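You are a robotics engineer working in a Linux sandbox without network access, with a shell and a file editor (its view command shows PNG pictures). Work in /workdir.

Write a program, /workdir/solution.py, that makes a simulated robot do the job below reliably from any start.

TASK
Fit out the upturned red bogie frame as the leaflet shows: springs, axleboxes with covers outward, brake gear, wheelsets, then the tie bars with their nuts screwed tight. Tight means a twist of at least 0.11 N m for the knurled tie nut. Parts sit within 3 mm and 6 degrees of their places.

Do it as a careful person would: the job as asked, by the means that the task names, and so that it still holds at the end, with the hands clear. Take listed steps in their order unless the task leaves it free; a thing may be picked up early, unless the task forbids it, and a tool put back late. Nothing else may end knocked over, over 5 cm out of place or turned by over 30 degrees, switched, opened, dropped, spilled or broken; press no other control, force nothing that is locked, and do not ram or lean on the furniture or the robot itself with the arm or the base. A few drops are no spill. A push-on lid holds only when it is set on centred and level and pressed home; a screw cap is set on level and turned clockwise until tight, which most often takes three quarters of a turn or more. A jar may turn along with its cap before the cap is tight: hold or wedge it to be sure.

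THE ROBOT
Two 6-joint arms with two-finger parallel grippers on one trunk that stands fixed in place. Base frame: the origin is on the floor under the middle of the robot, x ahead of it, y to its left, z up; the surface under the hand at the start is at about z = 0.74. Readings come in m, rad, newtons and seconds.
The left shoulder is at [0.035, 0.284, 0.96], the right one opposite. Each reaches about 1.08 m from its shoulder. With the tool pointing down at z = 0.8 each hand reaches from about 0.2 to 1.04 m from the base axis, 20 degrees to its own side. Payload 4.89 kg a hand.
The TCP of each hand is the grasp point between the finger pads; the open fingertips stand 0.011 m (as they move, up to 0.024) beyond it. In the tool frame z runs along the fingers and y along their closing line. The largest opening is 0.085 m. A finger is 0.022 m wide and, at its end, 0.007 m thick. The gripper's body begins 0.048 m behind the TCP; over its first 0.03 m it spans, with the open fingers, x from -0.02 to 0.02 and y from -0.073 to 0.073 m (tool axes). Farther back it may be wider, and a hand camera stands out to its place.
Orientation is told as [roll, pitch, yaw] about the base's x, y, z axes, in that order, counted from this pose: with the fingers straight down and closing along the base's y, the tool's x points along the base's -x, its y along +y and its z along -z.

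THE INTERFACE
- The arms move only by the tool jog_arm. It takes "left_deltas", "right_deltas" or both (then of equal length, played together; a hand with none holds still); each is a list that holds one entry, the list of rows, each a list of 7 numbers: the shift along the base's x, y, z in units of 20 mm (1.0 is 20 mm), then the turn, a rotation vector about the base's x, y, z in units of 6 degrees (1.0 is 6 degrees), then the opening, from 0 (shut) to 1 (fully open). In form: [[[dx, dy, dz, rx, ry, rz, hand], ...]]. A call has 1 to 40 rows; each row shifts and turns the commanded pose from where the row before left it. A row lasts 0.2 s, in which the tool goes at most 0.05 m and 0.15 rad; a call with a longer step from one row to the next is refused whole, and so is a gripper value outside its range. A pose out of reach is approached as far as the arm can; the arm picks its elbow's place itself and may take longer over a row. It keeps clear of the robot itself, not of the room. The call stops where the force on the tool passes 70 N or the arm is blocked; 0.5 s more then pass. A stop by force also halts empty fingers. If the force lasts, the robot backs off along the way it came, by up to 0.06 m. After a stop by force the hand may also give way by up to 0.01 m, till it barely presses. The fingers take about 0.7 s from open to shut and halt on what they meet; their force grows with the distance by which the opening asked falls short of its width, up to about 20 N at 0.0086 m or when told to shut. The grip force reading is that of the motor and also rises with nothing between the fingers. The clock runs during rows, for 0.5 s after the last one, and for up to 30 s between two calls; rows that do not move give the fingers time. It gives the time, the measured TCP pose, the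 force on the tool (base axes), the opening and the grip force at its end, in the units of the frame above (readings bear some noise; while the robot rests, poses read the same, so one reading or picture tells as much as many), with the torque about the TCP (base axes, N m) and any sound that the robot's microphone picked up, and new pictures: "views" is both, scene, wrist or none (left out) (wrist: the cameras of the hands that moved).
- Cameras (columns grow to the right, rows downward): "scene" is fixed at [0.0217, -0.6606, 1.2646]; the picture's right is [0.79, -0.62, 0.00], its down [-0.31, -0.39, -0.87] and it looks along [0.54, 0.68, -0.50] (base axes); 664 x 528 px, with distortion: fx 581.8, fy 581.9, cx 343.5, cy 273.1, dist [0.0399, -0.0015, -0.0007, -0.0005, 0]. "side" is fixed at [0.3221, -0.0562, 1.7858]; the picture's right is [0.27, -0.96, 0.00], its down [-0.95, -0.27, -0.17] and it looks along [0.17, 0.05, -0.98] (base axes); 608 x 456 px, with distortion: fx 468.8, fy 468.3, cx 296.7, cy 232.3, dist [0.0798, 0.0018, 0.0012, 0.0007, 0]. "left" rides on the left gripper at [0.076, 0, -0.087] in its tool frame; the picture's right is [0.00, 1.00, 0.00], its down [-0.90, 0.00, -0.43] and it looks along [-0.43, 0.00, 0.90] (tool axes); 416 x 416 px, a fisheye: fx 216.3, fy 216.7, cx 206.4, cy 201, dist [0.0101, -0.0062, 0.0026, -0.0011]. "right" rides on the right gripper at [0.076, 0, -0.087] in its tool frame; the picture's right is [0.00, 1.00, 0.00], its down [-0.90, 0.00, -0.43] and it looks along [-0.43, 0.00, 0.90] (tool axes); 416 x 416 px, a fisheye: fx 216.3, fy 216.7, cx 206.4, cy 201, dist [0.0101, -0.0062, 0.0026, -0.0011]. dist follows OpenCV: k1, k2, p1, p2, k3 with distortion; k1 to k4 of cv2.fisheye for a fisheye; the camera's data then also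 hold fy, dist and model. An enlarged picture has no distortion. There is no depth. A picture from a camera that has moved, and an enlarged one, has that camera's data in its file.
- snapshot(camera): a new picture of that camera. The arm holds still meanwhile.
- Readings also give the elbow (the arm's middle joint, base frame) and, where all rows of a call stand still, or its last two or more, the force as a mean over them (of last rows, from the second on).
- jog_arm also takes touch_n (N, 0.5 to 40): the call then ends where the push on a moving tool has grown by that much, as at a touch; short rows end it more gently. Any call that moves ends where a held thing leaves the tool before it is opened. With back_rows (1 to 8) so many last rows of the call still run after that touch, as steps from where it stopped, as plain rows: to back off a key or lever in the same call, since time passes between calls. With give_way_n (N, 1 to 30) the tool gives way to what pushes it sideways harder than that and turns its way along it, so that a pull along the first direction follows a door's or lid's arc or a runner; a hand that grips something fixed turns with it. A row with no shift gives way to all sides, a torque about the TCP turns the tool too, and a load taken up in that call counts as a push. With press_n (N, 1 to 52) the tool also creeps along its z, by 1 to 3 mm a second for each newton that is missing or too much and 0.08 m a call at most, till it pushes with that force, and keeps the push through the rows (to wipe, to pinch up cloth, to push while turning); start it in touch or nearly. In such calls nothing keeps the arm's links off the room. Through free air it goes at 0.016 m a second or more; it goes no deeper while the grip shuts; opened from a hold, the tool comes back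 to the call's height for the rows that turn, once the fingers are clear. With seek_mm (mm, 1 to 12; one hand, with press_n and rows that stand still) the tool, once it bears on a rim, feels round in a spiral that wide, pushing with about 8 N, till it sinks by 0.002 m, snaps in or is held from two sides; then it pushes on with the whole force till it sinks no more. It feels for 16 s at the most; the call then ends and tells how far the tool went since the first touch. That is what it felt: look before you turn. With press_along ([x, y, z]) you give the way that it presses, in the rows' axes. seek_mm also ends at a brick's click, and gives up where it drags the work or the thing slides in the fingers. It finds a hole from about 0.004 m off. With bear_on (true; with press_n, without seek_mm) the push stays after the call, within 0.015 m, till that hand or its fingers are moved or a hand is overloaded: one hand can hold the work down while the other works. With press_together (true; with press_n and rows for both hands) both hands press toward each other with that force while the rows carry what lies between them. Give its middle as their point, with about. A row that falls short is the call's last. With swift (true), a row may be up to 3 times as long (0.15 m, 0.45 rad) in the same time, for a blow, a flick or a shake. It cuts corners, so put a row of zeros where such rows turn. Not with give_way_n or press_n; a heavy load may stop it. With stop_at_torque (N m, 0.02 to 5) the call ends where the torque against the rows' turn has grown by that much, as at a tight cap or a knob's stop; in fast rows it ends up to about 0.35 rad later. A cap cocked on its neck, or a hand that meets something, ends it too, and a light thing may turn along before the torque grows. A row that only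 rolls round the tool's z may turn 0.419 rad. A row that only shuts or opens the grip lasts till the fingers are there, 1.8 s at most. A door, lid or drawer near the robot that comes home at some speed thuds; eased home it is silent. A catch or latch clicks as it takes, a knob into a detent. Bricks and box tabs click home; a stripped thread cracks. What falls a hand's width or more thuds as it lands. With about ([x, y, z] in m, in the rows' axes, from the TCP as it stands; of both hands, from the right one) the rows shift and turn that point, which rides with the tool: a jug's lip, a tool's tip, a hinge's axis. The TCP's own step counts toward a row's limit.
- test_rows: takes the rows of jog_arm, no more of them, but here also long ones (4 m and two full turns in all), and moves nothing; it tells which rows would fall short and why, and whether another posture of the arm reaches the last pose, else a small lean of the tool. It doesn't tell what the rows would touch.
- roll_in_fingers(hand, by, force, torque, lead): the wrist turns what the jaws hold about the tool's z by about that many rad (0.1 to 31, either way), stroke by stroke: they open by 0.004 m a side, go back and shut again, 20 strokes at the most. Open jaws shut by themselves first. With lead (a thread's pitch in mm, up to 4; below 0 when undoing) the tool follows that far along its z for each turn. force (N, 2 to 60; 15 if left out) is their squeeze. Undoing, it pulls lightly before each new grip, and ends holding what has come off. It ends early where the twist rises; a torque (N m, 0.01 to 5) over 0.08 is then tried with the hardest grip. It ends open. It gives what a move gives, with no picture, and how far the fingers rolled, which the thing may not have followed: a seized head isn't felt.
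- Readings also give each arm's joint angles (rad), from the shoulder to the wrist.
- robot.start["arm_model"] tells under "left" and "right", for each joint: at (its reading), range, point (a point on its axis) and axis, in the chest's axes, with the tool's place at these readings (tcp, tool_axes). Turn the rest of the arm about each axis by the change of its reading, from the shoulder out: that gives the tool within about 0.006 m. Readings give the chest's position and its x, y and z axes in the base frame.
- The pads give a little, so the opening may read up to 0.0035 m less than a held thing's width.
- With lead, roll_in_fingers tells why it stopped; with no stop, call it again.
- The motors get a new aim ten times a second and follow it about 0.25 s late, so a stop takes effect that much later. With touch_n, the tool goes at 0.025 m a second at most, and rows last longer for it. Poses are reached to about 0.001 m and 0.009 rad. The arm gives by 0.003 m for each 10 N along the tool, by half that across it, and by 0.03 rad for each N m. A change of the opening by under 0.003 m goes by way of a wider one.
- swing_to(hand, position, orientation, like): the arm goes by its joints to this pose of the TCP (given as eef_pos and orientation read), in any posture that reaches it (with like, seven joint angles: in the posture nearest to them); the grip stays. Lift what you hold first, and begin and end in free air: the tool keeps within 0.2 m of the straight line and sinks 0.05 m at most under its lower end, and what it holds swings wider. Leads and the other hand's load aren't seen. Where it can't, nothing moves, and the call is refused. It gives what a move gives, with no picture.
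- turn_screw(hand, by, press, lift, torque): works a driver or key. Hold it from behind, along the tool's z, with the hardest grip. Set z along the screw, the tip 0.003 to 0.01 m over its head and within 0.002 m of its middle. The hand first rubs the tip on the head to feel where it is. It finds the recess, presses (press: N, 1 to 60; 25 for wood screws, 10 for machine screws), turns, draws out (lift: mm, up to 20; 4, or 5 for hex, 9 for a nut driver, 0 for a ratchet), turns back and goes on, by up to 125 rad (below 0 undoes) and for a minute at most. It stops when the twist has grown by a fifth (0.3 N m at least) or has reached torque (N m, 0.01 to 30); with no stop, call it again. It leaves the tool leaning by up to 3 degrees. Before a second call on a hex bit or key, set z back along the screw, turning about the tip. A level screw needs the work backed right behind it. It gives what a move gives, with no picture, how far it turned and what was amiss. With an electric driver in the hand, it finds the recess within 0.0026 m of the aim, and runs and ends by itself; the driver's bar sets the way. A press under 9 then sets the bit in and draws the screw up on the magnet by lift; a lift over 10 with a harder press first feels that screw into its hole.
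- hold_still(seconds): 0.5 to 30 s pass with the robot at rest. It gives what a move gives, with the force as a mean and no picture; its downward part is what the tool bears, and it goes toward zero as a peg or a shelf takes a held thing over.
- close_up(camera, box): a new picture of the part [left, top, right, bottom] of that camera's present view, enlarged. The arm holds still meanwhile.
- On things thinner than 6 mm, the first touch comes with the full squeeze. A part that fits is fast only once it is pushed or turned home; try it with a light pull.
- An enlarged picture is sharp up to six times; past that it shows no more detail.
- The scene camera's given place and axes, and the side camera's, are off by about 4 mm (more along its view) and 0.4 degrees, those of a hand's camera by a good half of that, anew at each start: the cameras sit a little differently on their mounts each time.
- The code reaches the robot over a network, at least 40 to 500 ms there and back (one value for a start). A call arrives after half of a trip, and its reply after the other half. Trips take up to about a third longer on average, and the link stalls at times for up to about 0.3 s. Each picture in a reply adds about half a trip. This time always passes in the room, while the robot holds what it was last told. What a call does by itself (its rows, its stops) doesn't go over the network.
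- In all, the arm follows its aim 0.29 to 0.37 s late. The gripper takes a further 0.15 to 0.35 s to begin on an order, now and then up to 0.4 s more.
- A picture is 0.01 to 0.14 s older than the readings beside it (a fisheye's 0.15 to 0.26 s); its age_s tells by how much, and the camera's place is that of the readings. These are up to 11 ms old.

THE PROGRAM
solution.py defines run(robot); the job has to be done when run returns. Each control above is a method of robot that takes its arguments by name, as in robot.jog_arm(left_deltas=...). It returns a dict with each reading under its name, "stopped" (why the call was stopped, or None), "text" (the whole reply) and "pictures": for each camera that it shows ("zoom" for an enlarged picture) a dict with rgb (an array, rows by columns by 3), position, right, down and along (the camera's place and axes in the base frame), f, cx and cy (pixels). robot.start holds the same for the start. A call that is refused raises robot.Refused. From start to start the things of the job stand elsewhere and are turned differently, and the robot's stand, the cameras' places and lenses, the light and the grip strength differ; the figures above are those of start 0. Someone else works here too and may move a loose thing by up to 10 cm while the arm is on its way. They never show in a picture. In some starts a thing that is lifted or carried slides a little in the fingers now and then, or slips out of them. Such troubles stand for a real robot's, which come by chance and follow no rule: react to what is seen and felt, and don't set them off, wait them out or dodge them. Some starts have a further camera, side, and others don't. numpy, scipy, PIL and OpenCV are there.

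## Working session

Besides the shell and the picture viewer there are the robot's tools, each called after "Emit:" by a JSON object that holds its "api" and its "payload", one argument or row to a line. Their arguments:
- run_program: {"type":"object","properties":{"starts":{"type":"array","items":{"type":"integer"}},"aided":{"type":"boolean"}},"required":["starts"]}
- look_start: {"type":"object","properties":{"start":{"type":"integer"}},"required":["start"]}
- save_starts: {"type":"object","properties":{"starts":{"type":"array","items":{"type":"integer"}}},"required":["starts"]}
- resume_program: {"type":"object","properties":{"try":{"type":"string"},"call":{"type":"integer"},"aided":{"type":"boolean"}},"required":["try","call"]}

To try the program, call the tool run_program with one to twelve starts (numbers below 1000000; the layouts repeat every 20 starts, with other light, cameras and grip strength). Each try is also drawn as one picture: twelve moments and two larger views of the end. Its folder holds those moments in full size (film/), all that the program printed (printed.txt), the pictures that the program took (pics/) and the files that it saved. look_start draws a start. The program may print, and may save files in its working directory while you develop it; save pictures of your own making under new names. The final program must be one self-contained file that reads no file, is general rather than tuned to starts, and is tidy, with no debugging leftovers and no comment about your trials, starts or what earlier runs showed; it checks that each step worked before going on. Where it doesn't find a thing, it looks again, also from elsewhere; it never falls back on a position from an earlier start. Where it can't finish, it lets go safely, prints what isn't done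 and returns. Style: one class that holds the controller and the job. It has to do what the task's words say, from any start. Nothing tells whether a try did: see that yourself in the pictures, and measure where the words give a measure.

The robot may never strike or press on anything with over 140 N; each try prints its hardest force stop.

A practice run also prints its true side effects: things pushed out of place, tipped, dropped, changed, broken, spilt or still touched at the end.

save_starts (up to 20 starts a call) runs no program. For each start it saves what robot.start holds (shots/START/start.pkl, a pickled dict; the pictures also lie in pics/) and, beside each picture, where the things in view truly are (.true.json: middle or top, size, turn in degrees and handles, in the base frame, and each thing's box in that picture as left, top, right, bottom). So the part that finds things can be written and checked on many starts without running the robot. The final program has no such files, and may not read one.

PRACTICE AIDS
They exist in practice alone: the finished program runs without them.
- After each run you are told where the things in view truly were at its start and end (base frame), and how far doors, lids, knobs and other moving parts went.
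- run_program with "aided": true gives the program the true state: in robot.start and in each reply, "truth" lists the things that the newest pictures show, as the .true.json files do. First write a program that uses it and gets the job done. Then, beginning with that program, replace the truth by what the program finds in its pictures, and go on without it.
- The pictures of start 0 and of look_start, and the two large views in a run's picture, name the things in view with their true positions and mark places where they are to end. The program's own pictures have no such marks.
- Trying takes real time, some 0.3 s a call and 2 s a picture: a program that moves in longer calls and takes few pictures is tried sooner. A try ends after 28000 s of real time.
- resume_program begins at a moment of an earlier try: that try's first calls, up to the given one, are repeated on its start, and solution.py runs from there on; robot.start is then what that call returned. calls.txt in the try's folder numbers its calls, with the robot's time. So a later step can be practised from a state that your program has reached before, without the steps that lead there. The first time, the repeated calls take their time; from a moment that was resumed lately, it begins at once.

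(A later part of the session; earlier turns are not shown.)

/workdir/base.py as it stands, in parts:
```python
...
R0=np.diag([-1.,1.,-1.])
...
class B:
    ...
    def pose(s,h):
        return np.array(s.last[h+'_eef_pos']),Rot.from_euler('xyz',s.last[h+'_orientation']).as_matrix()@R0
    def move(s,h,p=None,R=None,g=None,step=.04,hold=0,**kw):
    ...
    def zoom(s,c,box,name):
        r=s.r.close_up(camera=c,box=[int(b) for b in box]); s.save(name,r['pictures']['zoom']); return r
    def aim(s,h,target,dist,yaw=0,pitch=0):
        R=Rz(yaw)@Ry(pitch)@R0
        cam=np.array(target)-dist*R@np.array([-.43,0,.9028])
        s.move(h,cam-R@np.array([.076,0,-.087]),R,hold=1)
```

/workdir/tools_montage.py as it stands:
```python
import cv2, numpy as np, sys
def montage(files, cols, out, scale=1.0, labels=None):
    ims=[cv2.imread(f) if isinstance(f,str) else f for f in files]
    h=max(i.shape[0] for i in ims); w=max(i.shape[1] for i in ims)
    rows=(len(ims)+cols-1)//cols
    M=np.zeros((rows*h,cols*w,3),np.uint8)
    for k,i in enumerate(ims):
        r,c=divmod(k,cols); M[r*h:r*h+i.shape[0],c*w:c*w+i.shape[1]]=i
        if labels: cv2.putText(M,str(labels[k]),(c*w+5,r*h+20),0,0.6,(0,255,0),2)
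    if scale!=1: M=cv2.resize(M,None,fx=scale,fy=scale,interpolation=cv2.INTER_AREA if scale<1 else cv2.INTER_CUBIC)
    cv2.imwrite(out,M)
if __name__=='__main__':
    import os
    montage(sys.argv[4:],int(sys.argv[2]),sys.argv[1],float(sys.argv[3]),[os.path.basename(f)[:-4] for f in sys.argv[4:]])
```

Emit:
{"api": "run_program", "payload": {
  "starts": [0],
  "aided": true
}}

```text
start 0: the program ran to its end; ended at 13 s after 16 calls; force stops 0; side effects: none; picture: runs/002_start0/film.png
truly, at the start (base frame, m): bogie frame middle [0.505, 0.0, 0.791], turned -90.0 degrees; yellow coil spring middle [0.554, -0.337, 0.758], turned 161.0 degrees; bronze axlebox middle [0.746, -0.249, 0.75], turned 103.0 degrees; yellow coil spring middle [0.762, -0.003, 0.749], turned 3.0 degrees; bronze axlebox middle [0.711, -0.153, 0.759], turned 162.0 degrees; yellow coil spring middle [0.524, -0.246, 0.758], turned 13.0 degrees; bronze axlebox middle [0.643, -0.161, 0.759], turned 37.0 degrees; yellow coil spring middle [0.552, -0.388, 0.758], turned 41.0 degrees; bronze axlebox middle [0.495, -0.319, 0.759], turned 58.0 degrees; wheelset middle [0.5, 0.314, 0.78], turned -90.0 degrees; tie bar middle [0.642, 0.0, 0.757], turned -90.0 degrees; blue brake beam middle [0.677, 0.186, 0.761], turned -69.0 degrees; wheelset middle [0.5, 0.214, 0.78], turned -90.0 degrees; tie bar middle [0.688, 0.0, 0.757], turned -90.0 degrees; blue brake beam middle [0.7, 0.309, 0.761], turned 141.0 degrees; brass brake link middle [0.39, -0.266, 0.754], turned 27.0 degrees
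truly, at the end (base frame, m): bogie frame middle [0.505, 0.0, 0.791], turned -90.0 degrees; yellow coil spring middle [0.554, -0.337, 0.758], turned 161.0 degrees; bronze axlebox middle [0.746, -0.249, 0.75], turned 103.0 degrees; yellow coil spring middle [0.762, -0.003, 0.749], turned 3.0 degrees; bronze axlebox middle [0.711, -0.153, 0.759], turned 162.0 degrees; yellow coil spring middle [0.524, -0.246, 0.758], turned 13.0 degrees; bronze axlebox middle [0.643, -0.161, 0.759], turned 37.0 degrees; yellow coil spring middle [0.552, -0.388, 0.758], turned 41.0 degrees; bronze axlebox middle [0.495, -0.319, 0.759], turned 58.0 degrees; wheelset middle [0.5, 0.314, 0.78], turned -90.0 degrees; tie bar middle [0.642, 0.0, 0.757], turned -90.0 degrees; blue brake beam middle [0.677, 0.186, 0.761], turned -69.0 degrees; wheelset middle [0.5, 0.214, 0.78], turned -90.0 degrees; tie bar middle [0.688, 0.0, 0.757], turned -90.0 degrees; blue brake beam middle [0.7, 0.309, 0.761], turned 141.0 degrees; brass brake link middle [0.39, -0.266, 0.754], turned 27.0 degrees
0.749, 0.769]}, {'name': 'yellow coil spring', 'centre': [0.552, -0.388, 0.758], 'size': [0.014, 0.014, 0.018], 'yaw': 41.0, 'tilt': 0, 'foot_top_z': [0.749, 0.767]}, {'name': 'bronze axlebox', 'centre': [0.495, -0.319, 0.759], 'size': [0.032, 0.023, 0.02], 'yaw': 58.0, 'tilt': 0, 'foot_top_z': [0.749, 0.769]}, {'name': 'wheelset', 'centre': [0.5, 0.314, 0.78], 'size': [0.062, 0.062, 0.146], 'yaw': -90.0, 'tilt': 90, 'foot_top_z': [0.748, 0.812]}, {'name': 'tie bar', 'centre': [0.642, 0.0, 0.757], 'size': [0.238, 0.014, 0.017], 'yaw': -90.0, 'tilt': 0, 'foot_top_z': [0.749, 0.766]}, {'name': 'blue brake beam', 'centre': [0.677, 0.186, 0.761], 'size': [0.016, 0.104, 0.025], 'yaw': -69.0, 'tilt': 0, 'foot_top_z':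 [0.749, 0.774]}, {'name': 'wheelset', 'centre': [0.5, 0.214, 0.78], 'size': [0.062, 0.062, 0.146], 'yaw': -90.0, 'tilt': 90, 'foot_top_z': [0.748, 0.812]}, {'name': 'tie bar', 'centre': [0.688, 0.0, 0.757], 'size': [0.238, 0.014, 0.017], 'yaw': -90.0, 'tilt': 0, 'foot_top_z': [0.749, 0.766]}, {'name': 'blue brake beam', 'centre': [0.7, 0.309, 0.761], 'size': [0.016, 0.104, 0.025], 'yaw': 141.0, 'tilt': 0, 'foot_top_z': [0.749, 0.774]}, {'name': 'brass brake link', 'centre': [0.39, -0.266, 0.754], 'size': [0.044, 0.013, 0.011], 'yaw': 27.0, 'tilt': 0, 'foot_top_z': [0.749, 0.76]}]
left t 2.1 cmd [0.5  0.4  1.05] err [-0.7 -0.7 -0.4] [-0.23 -0.17 -0.  ] F [0.7, 0.6, 0.6] gap 0.0851 0.1 None
right t 3.9 cmd [ 0.45 -0.45  1.  ] err [-0.5 -0.4 -1. ] [0.29 0.   0.  ] F [-0.9, 0.3, 0.0] gap 0.0853 0.1 None
2.07 times; it has an f, cx and cy of its own
{'position': array([ 0.0217, -0.6606,  1.2646]), 'right': array([ 0.7853, -0.6191,  0.    ]), 'down': array([-0.3088, -0.3917, -0.8667]), 'along': array([ 0.5366,  0.6807, -0.4988]), 'f': 1204.4, 'cx': -45.3, 'cy': 397.4, 'age_s': 0.089, 'rgb': (524, 664, 3)}
dict_keys(['stopped', 'text', '2.07 times; it has an f, cx and cy of its own', 'truth', 'pictures'])
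right t 7.8 cmd [ 0.6865 -0.13    1.0069] err [0.39 0.1  1.13] [ 0.09 -0.23  0.18] F [0.6, -0.3, -0.4] gap 0.0853 0.1 None
1.26 times; it has an f, cx and cy of its own
{'position': array([ 0.5748, -0.1298,  1.0364]), 'right': array([-0.0025,  1.    ,  0.0016]), 'down': array([ 4.986e-01, -2.000e-04,  8.669e-01]), 'along': array([ 0.8669,  0.003 , -0.4986]), 'f': 272.1, 'cx': 204.4, 'cy': 229.3, 'age_s': 0.162, 'rgb': (416, 416, 3)}
right t 12.2 cmd [0.5361 0.     0.9288] err [ 0.47 -0.9   0.72] [-0.26 -0.06  0.01] F [-0.5, -0.4, 0.3] gap 0.0853 0.1 None
```

```bash
cd /workdir; ls runs/002_start0 runs/002_start0/*/; cat runs/002_start0/calls.txt; cd runs/002_start0; python3 ../../tools_montage.py ../../tmp/a.png 3 1.5 leaf0.png leaf1.png leaf2.png leaf3.png leaf4.png leaf5.png;  python3 ../../tools_montage.py ../../tmp/b.png 3 1 leaf_scene.png frame_scene.png frame_side.png top0.png top1.png top2.png
```

```text
runs/002_start0:
calls.txt
film
film.png
frame_scene.pkl
frame_scene.png
frame_side.pkl
frame_side.png
leaf0.pkl
leaf0.png
leaf1.pkl
leaf1.png
leaf2.pkl
leaf2.png
leaf3.pkl
leaf3.png
leaf4.pkl
leaf4.png
leaf5.pkl
leaf5.png
leaf_scene.pkl
leaf_scene.png
pics
printed.txt
solution.py
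top0.pkl
top0.png
top1.pkl
top1.png
top2.pkl
top2.png

runs/002_start0/film/:
00_0s.png
01_0s.png
02_8s.png
03_8s.png
04_8s.png
05_8s.png
06_13s.png
07_13s.png
08_13s.png
09_13s.png
10_13s.png
11_13s.png

runs/002_start0/pics/:
000_left.json
000_left.png
000_right.json
000_right.png
000_scene.json
000_scene.png
000_side.json
000_side.png
003_zoom.json
003_zoom.png
004_zoom.json
004_zoom.png
005_zoom.json
005_zoom.png
008_right.json
008_right.png
009_zoom.json
009_zoom.png
010_zoom.json
010_zoom.png
011_zoom.json
011_zoom.png
012_zoom.json
012_zoom.png
013_zoom.json
013_zoom.png
015_right.json
015_right.png
016_zoom.json
016_zoom.png
017_zoom.json
017_zoom.png
1 2.1 s jog_arm
2 3.9 s jog_arm
3 4.1 s close_up
4 4.4 s close_up
5 4.7 s close_up
6 7.8 s jog_arm
7 8.0 s snapshot
8 8.3 s close_up
9 8.6 s close_up
10 8.9 s close_up
11 9.2 s close_up
12 9.5 s close_up
13 12.2 s jog_arm
14 12.4 s snapshot
15 12.7 s close_up
16 13.0 s close_up
```

View /workdir/tmp/a.png

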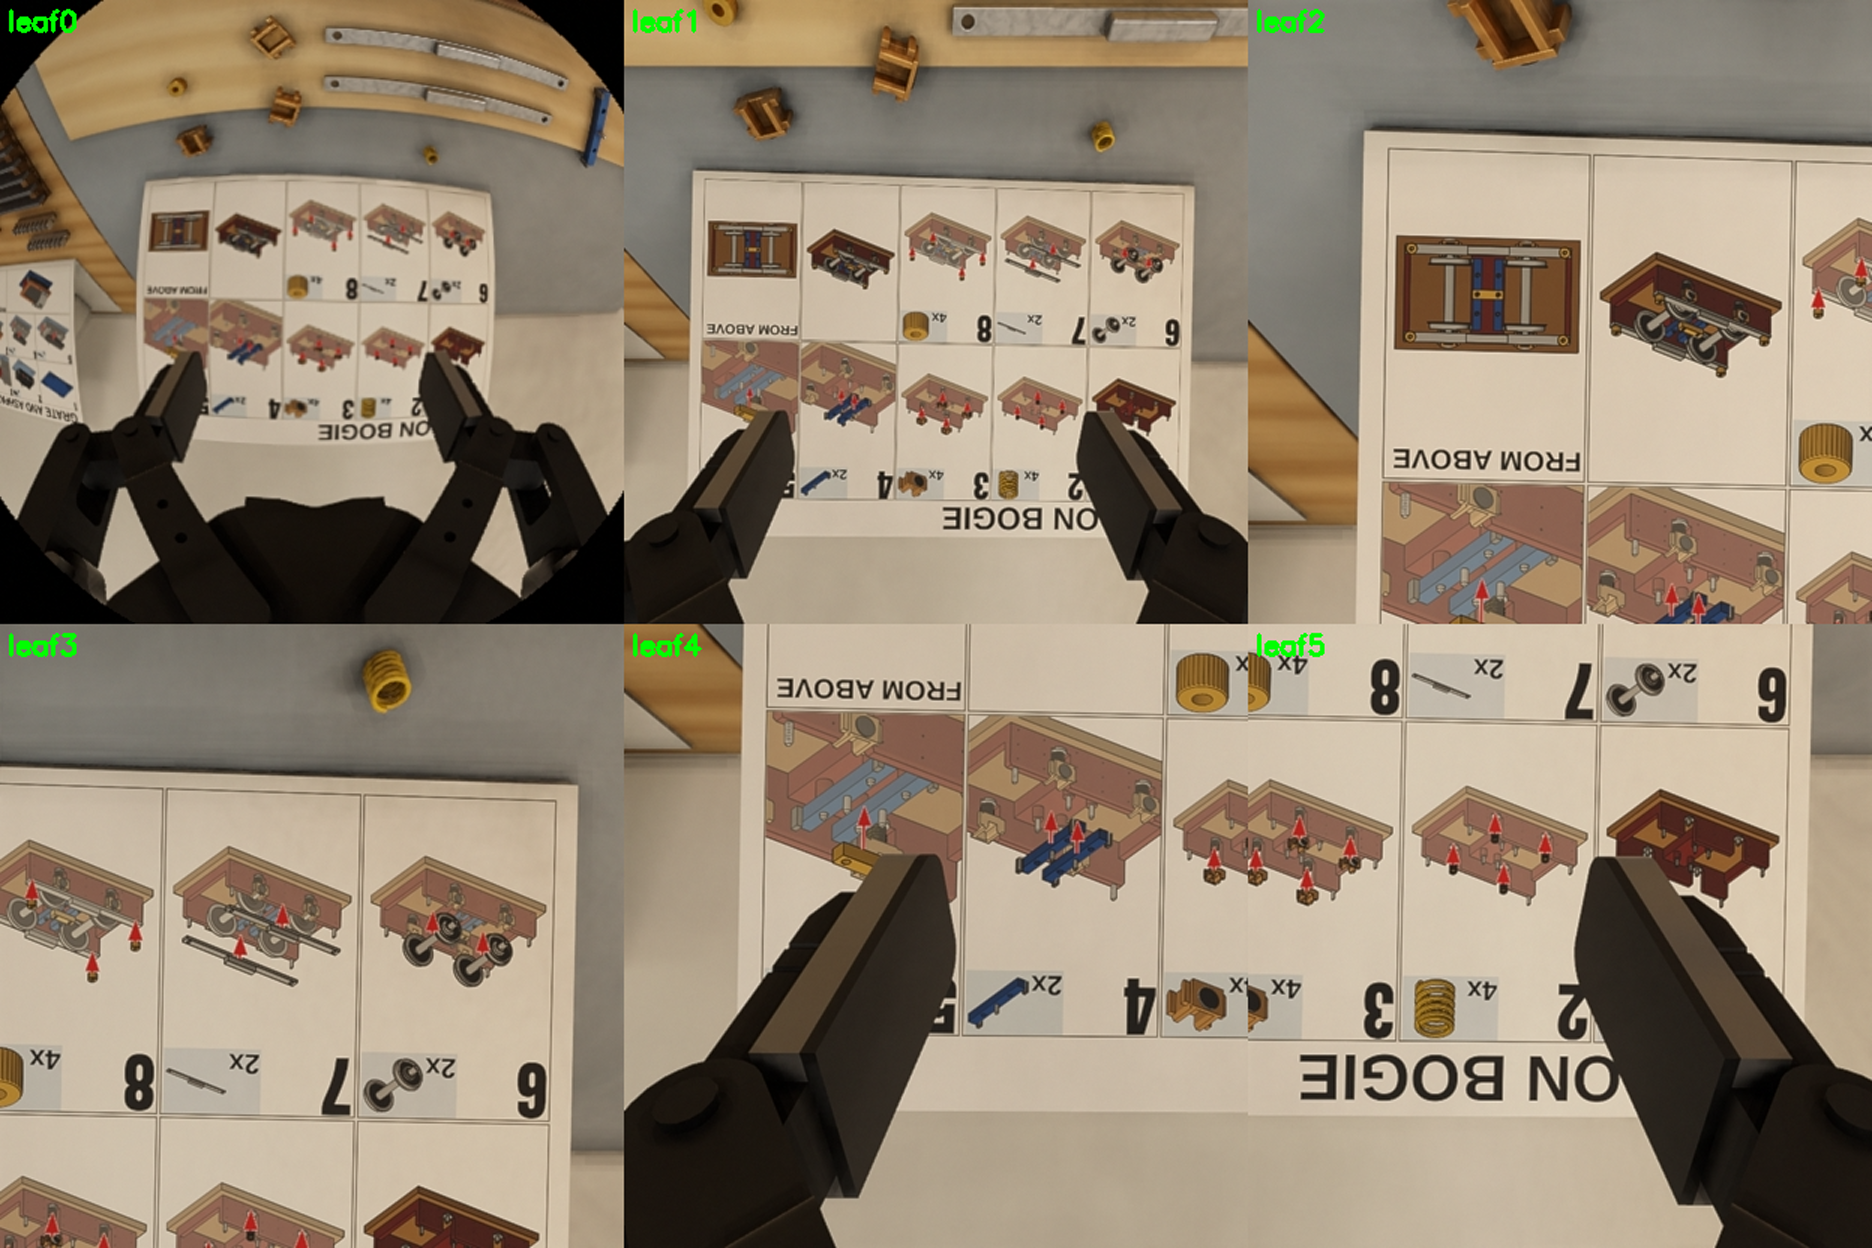

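View /workdir/tmp/b.png

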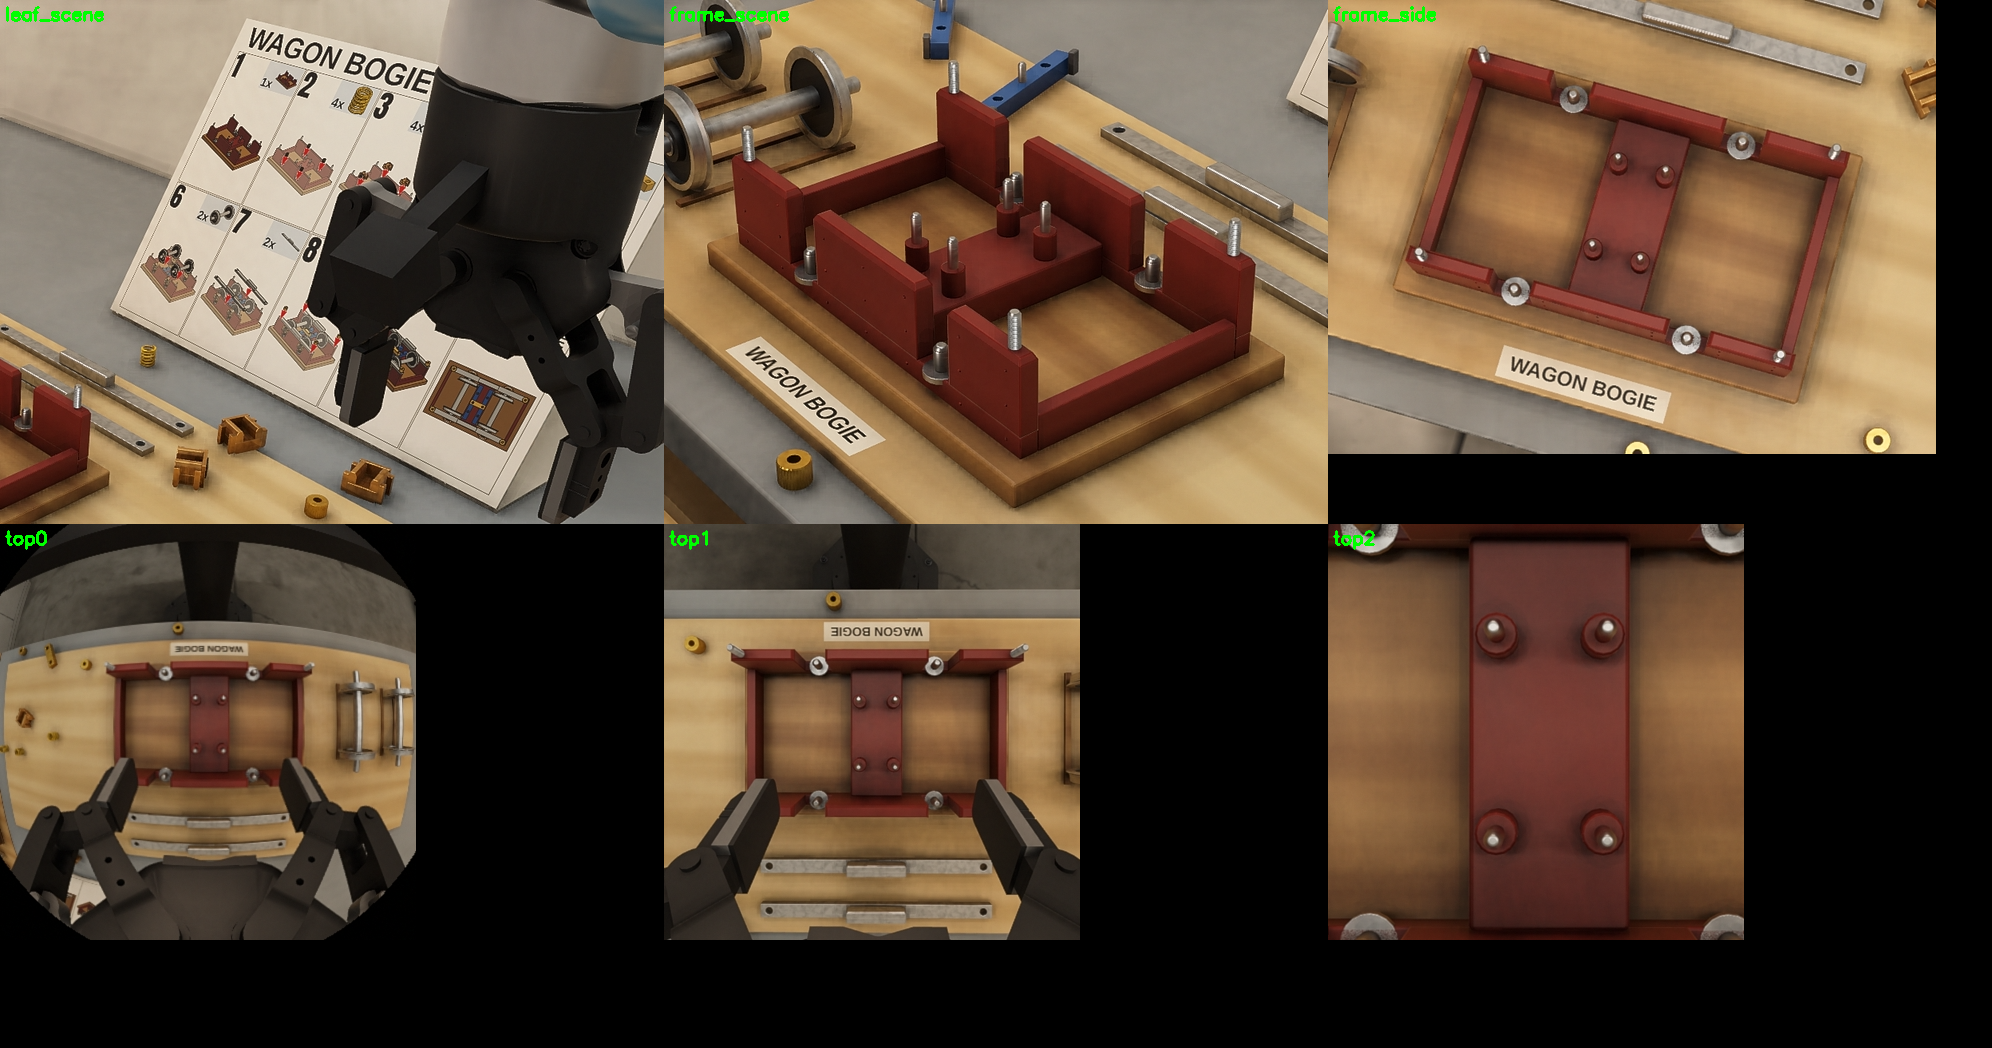

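```bash
cd /workdir; cat >> base.py <<'E'
    def look(s,h,target,half,name):
        p,R=s.pose(h); c=s.r.start['pictures'][h]
        cam=p+R@np.array([.076,0,-.087]); ax=R@np.array([[0,1,0],[-.9028,0,-.43],[-.43,0,.9028]]).T
        v=ax.T@(np.array(target)-cam); pts=[]
        for d in(-1,1):
            x,y=(v[0]+d*half)/v[2],(v[1]+d*half)/v[2]; r=np.hypot(x,y); t=np.arctan(r)
            pts+=[c['cx']+c['f']*t*x/r,c['cy']+c['f']*t*y/r]
        return s.zoom(h,np.clip(np.round(pts),0,416),name)
E
cat base.py > solution.py; cat >> solution.py <<'E'
def run(robot):
    b=B(robot)
    b.move('left',[.5,.45,1.05])
    b.aim('right',[.86,-.13,.87],.30,0,-.6)
    for i,y in enumerate([-.24,-.17,-.10,-.03]):
        b.aim('right',[.88,y,.90],.26,0,-.6)
        b.look('right',[.88,y,.90],.055,f'lfa{i}')
        b.look('right',[.83,y,.80],.055,f'lfb{i}')
    F=np.array([.505,0,.80])
    for i,(yaw,pitch) in enumerate([(0,.444),(0,-.3),(1.57,-.3),(1.57,.444),(-1.0,0),(-1.57,-.3)]):
        b.aim('right',F,.30,yaw,pitch)
        b.look('right',F,.15,f'fr{i}_all')
        b.look('right',F+[-.06,-.09,0],.05,f'fr{i}_a')
        b.look('right',F+[.06,-.09,0],.05,f'fr{i}_b')
        b.look('right',F+[0,0,0],.05,f'fr{i}_c')
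    for n,P,hw in[('box',[.495,-.319,.759],.027),('spring',[.524,-.246,.758],.027),('link',[.39,-.266,.754],.03),('nut',[.42,-.178,.755],.03)]:
        y0={'box':np.radians(58),'link':np.radians(27)}.get(n,.5)
        for i,(yaw,pitch) in enumerate([(y0,.444),(y0,-.5),(y0-1.57,-.5)]):
            b.aim('right',P,.2,yaw,pitch)
            b.look('right',P,hw,f'{n}{i}')
    b.move('right',[.5,-.45,1.05],R0)
    for n,P,hw,y0 in[('beam',[.677,.186,.761],.06,np.radians(21)),('wheel',[.5,.214,.78],.085,0),('bar',[.642,0.06,.757],.07,0)]:
        for i,(yaw,pitch) in enumerate([(y0,.444),(y0,-.4),(y0-1.57,-.5)]):
            b.aim('left',P,.28,yaw,pitch)
            b.look('left',P,hw,f'{n}{i}')
E
```

```text
(no output)
```

Emit:
{"api": "run_program", "payload": {
  "starts": [0]
}}

```text
start 0: the program ran to its end; ended at 112 s after 87 calls; force stops 0; side effects: none; picture: runs/003_start0/film.png
truly, at the start (base frame, m): bogie frame middle [0.505, 0.0, 0.791], turned -90.0 degrees; yellow coil spring middle [0.554, -0.337, 0.758], turned 161.0 degrees; bronze axlebox middle [0.746, -0.249, 0.75], turned 103.0 degrees; yellow coil spring middle [0.762, -0.003, 0.749], turned 3.0 degrees; bronze axlebox middle [0.711, -0.153, 0.759], turned 162.0 degrees; yellow coil spring middle [0.524, -0.246, 0.758], turned 13.0 degrees; bronze axlebox middle [0.643, -0.161, 0.759], turned 37.0 degrees; yellow coil spring middle [0.552, -0.388, 0.758], turned 41.0 degrees; bronze axlebox middle [0.495, -0.319, 0.759], turned 58.0 degrees; wheelset middle [0.5, 0.314, 0.78], turned -90.0 degrees; tie bar middle [0.642, 0.0, 0.757], turned -90.0 degrees; blue brake beam middle [0.677, 0.186, 0.761], turned -69.0 degrees; wheelset middle [0.5, 0.214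, 0.78], turned -90.0 degrees; tie bar middle [0.688, 0.0, 0.757], turned -90.0 degrees; blue brake beam middle [0.7, 0.309, 0.761], turned 141.0 degrees; brass brake link middle [0.39, -0.266, 0.754], turned 27.0 degrees
truly, at the end (base frame, m): bogie frame middle [0.507, -0.001, 0.791], turned -89.0 degrees; yellow coil spring middle [0.554, -0.337, 0.758], turned 161.0 degrees; bronze axlebox middle [0.746, -0.249, 0.75], turned 103.0 degrees; yellow coil spring middle [0.762, -0.003, 0.749], turned 3.0 degrees; bronze axlebox middle [0.711, -0.153, 0.759], turned 162.0 degrees; yellow coil spring middle [0.524, -0.246, 0.758], turned 13.0 degrees; bronze axlebox middle [0.643, -0.161, 0.759], turned 37.0 degrees; yellow coil spring middle [0.552, -0.388, 0.758], turned 41.0 degrees; bronze axlebox middle [0.495, -0.319, 0.759], turned 58.0 degrees; wheelset middle [0.5, 0.314, 0.78], turned -90.0 degrees; tie bar middle [0.642, 0.0, 0.757], turned -90.0 degrees; blue brake beam middle [0.677, 0.186, 0.761], turned -69.0 degrees; wheelset middle [0.5, 0.214, 0.78], turned -90.0 degrees; tie bar middle [0.688, 0.0, 0.757], turned -90.0 degrees; blue brake beam middle [0.7, 0.309, 0.761], turned 141.0 degrees; brass brake link middle [0.39, -0.266, 0.754], turned 27.0 degrees
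ap 0.0853 0.1 None
right t 48.7 cmd [ 0.4495 -0.2906  0.8363] err [-2.    2.22 -0.21] [ 0.04 -0.23  0.07] F [0.6, 0.9, -0.4] gap 0.0853 0.1 None
right t 52.0 cmd [ 0.5513 -0.2311  0.8468] err [-1.34  2.46 -1.18] [ 0.01  0.2  -0.28] F [-0.6, 0.4, 0.1] gap 0.0853 0.0 None
right t 54.7 cmd [ 0.4769 -0.2717  0.8353] err [-0.33  2.91  0.19] [ 0.01  0.2  -0.  ] F [0.2, 0.0, 0.1] gap 0.0853 0.0 None
right t 58.4 cmd [ 0.4983 -0.199   0.8353] err [-1.45  2.45 -0.91] [ 0.05 -0.2  -0.  ] F [-0.7, 0.4, 0.7] gap 0.0853 0.0 None
right t 62.2 cmd [ 0.4178 -0.2519  0.8428] err [-0.46  2.75  0.32] [-0.27  0.19 -0.11] F [-0.3, -0.4, 0.0] gap 0.0853 0.1 None
right t 64.6 cmd [ 0.3422 -0.2903  0.8313] err [15.69 11.55  2.29] [-5.31 10.93 -0.1 ] F [0.8, -0.5, -0.3] gap 0.0853 0.1 None
right t 68.3 cmd [ 0.3656 -0.2182  0.8313] err [14.99 10.13  2.09] [10.94  5.27 -0.02] F [-0.1, -0.4, 0.2] gap 0.0853 0.0 None
right t 72.2 cmd [ 0.4473 -0.1631  0.8438] err [15.66 10.76  3.42] [-5.77 11.01 -0.29] F [1.9, -0.3, 0.2] gap 0.0859 0.0 None
right t 74.8 cmd [ 0.3729 -0.2037  0.8323] err [15.67 10.71  4.29] [-6.05 10.67 -0.26] F [-0.6, 0.8, -0.5] gap 0.0852 0.0 None
right t 78.7 cmd [ 0.3943 -0.131   0.8323] err [15.45 11.85  4.69] [10.74  5.44 -0.02] F [-2.0, 0.9, 5.2] gap 0.0856 0.1 None
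right t 82.0 cmd [ 0.5  -0.45  1.05] err [14.8 12.   3.4] [ 0.33 11.98  0.08] F [-0.1, 0.3, 0.7] gap 0.0849 0.1 None
left t 84.7 cmd [0.7061 0.1972 0.9298] err [-0.35 -1.45 -0.88] [ 0.04 -0.11  0.08] F [-0.4, 0.2, 0.1] gap 0.0851 0.0 None
left t 87.4 cmd [0.5785 0.1482 0.8964] err [-0.65 -0.31 -0.31] [ 0.04 -0.11  0.2 ] F [-0.2, 0.1, 0.1] gap 0.0851 0.0 None
left t 91.1 cmd [0.6345 0.2965 0.8852] err [ 1.04 -0.44  0.3 ] [-0.2   0.03 -0.08] F [0.8, 0.1, -0.8] gap 0.0851 0.0 None
left t 94.6 cmd [0.5311 0.214  0.9488] err [ 0.88 -0.5  -0.18] [ 0.1  -0.23 -0.05] F [-0.1, 0.5, -0.6] gap 0.0851 0.0 None
left t 97.2 cmd [0.3945 0.214  0.9154] err [ 1.35 -1.2  -1.71] [ 0.11 -0.29  0.04] F [0.7, -0.3, 0.7] gap 0.0851 0.0 None
left t 100.9 cmd [0.4999 0.3324 0.9042] err [ 0.59 -0.05  0.2 ] [-0.11 -0.2  -0.06] F [-0.5, 0.5, -0.6] gap 0.0851 0.1 None
left t 104.8 cmd [0.6731 0.06   0.9258] err [ 0.78 -0.8   0.02] [ 0.    0.17 -0.17] F [0.6, 0.1, 0.9] gap 0.0851 0.2 None
left t 107.5 cmd [0.5365 0.06   0.8924] err [1.35 0.2  0.99] [-0.11 -0.17 -0.27] F [-0.9, 0.1, -0.8] gap 0.0851 0.0 None
left t 111.2 cmd [0.6419 0.1784 0.8812] err [ 0.89 -0.25  0.7 ] [-0.06 -0.   -0.06] F [-0.5, 0.4, 0.4] gap 0.0851 0.1 None
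```

```bash
cd /workdir; cd runs/003_start0; python3 -c "
import sys; sys.path.insert(0,'/workdir')
from tools_montage import *
montage([cv2.imread(f'lf{a}{i}.png')[::-1,::-1] for a in 'ab' for i in (3,2,1,0)],4,'/workdir/tmp/a.png',1.2)
"; python3 ../../tools_montage.py ../../tmp/b.png 4 1.2 box?.png spring0.png link?.png spring1.png nut?.png spring2.png;  python3 ../../tools_montage.py ../../tmp/c.png 3 1.4 beam?.png wheel?.png bar?.png
```

```text
(no output)
```

```bash
cd /workdir; head -14 runs/003_start0/printed.txt
```

```text
left t 2.3 cmd [0.5  0.45 1.05] err [-0.6 -1.   0. ] [-0.23 -0.06 -0.  ] F [0.7, 0.6, 0.6] gap 0.0851 0.1 None
right t 4.9 cmd [ 0.7125 -0.13    0.9918] err [ 0.15  0.1  -0.6 ] [ 0.05  0.06 -0.08] F [-0.7, 0.9, -0.5] gap 0.0853 0.0 None
right t 6.7 cmd [ 0.767  -0.24    1.0017] err [ 1.06  0.   -0.01] [ 0.19 -0.    0.01] F [0.6, -0.5, 0.6] gap 0.0853 0.1 None
right t 8.7 cmd [ 0.767  -0.17    1.0017] err [0.56 0.7  0.19] [ 0.09 -0.   -0.05] F [-0.6, -0.4, 0.3] gap 0.0853 0.1 None
right t 10.7 cmd [ 0.767  -0.1     1.0017] err [0.86 1.2  1.09] [ 0.09 -0.   -0.05] F [0.3, -0.4, -0.8] gap 0.0853 0.0 None
right t 12.6 cmd [ 0.767  -0.03    1.0017] err [-0.44  1.3  -0.81] [ 0.09 -0.   -0.05] F [0.2, 0.1, -0.9] gap 0.0853 0.0 None
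right t 15.8 cmd [0.5361 0.     0.9888] err [0.19 1.   0.02] [-0.16  0.   -0.16] F [-0.7, 0.9, -1.0] gap 0.0853 0.0 None
right t 19.2 cmd [0.4  0.   0.96] err [-0.54  0.5   0.83] [0.27 0.12 0.26] F [0.5, -0.2, 0.5] gap 0.0853 0.0 None
right t 23.8 cmd [ 0.5049 -0.105   0.96  ] err [-1.52  0.86  0.23] [ 0.11 -0.11 -0.09] F [-0.1, 0.3, 0.2] gap 0.0853 0.0 None
right t 27.2 cmd [0.505  0.0311 0.9888] err [-0.92  0.89  0.12] [-0.06  0.1   0.01] F [-0.2, 0.1, -0.2] gap 0.0853 0.2 None
right t 33.2 cmd [0.4764 0.0446 0.9838] err [-0.66  0.6  -0.64] [ 0.3  -0.15  0.11] F [-0.2, 0.9, 0.0] gap 0.0853 0.1 None
right t 36.4 cmd [0.5049 0.105  0.96  ] err [-1.92  1.04 -0.47] [ 0.17 -0.16 -0.01] F [-0.4, -0.3, -1.1] gap 0.0853 0.1 None
right t 42.4 cmd [ 0.5115 -0.2926  0.8478] err [-2.31  1.88 -0.98] [ 0.1  -0.06 -0.02] F [-0.5, 0.3, -0.5] gap 0.0853 0.1 None
right t 45.0 cmd [ 0.4666 -0.3645  0.8363] err [-1.58  1.38 -0.61] [-0.14  0.21  0.27] F [-0.1, 0.4, -0.6] gap 0.0853 0.1 None
```

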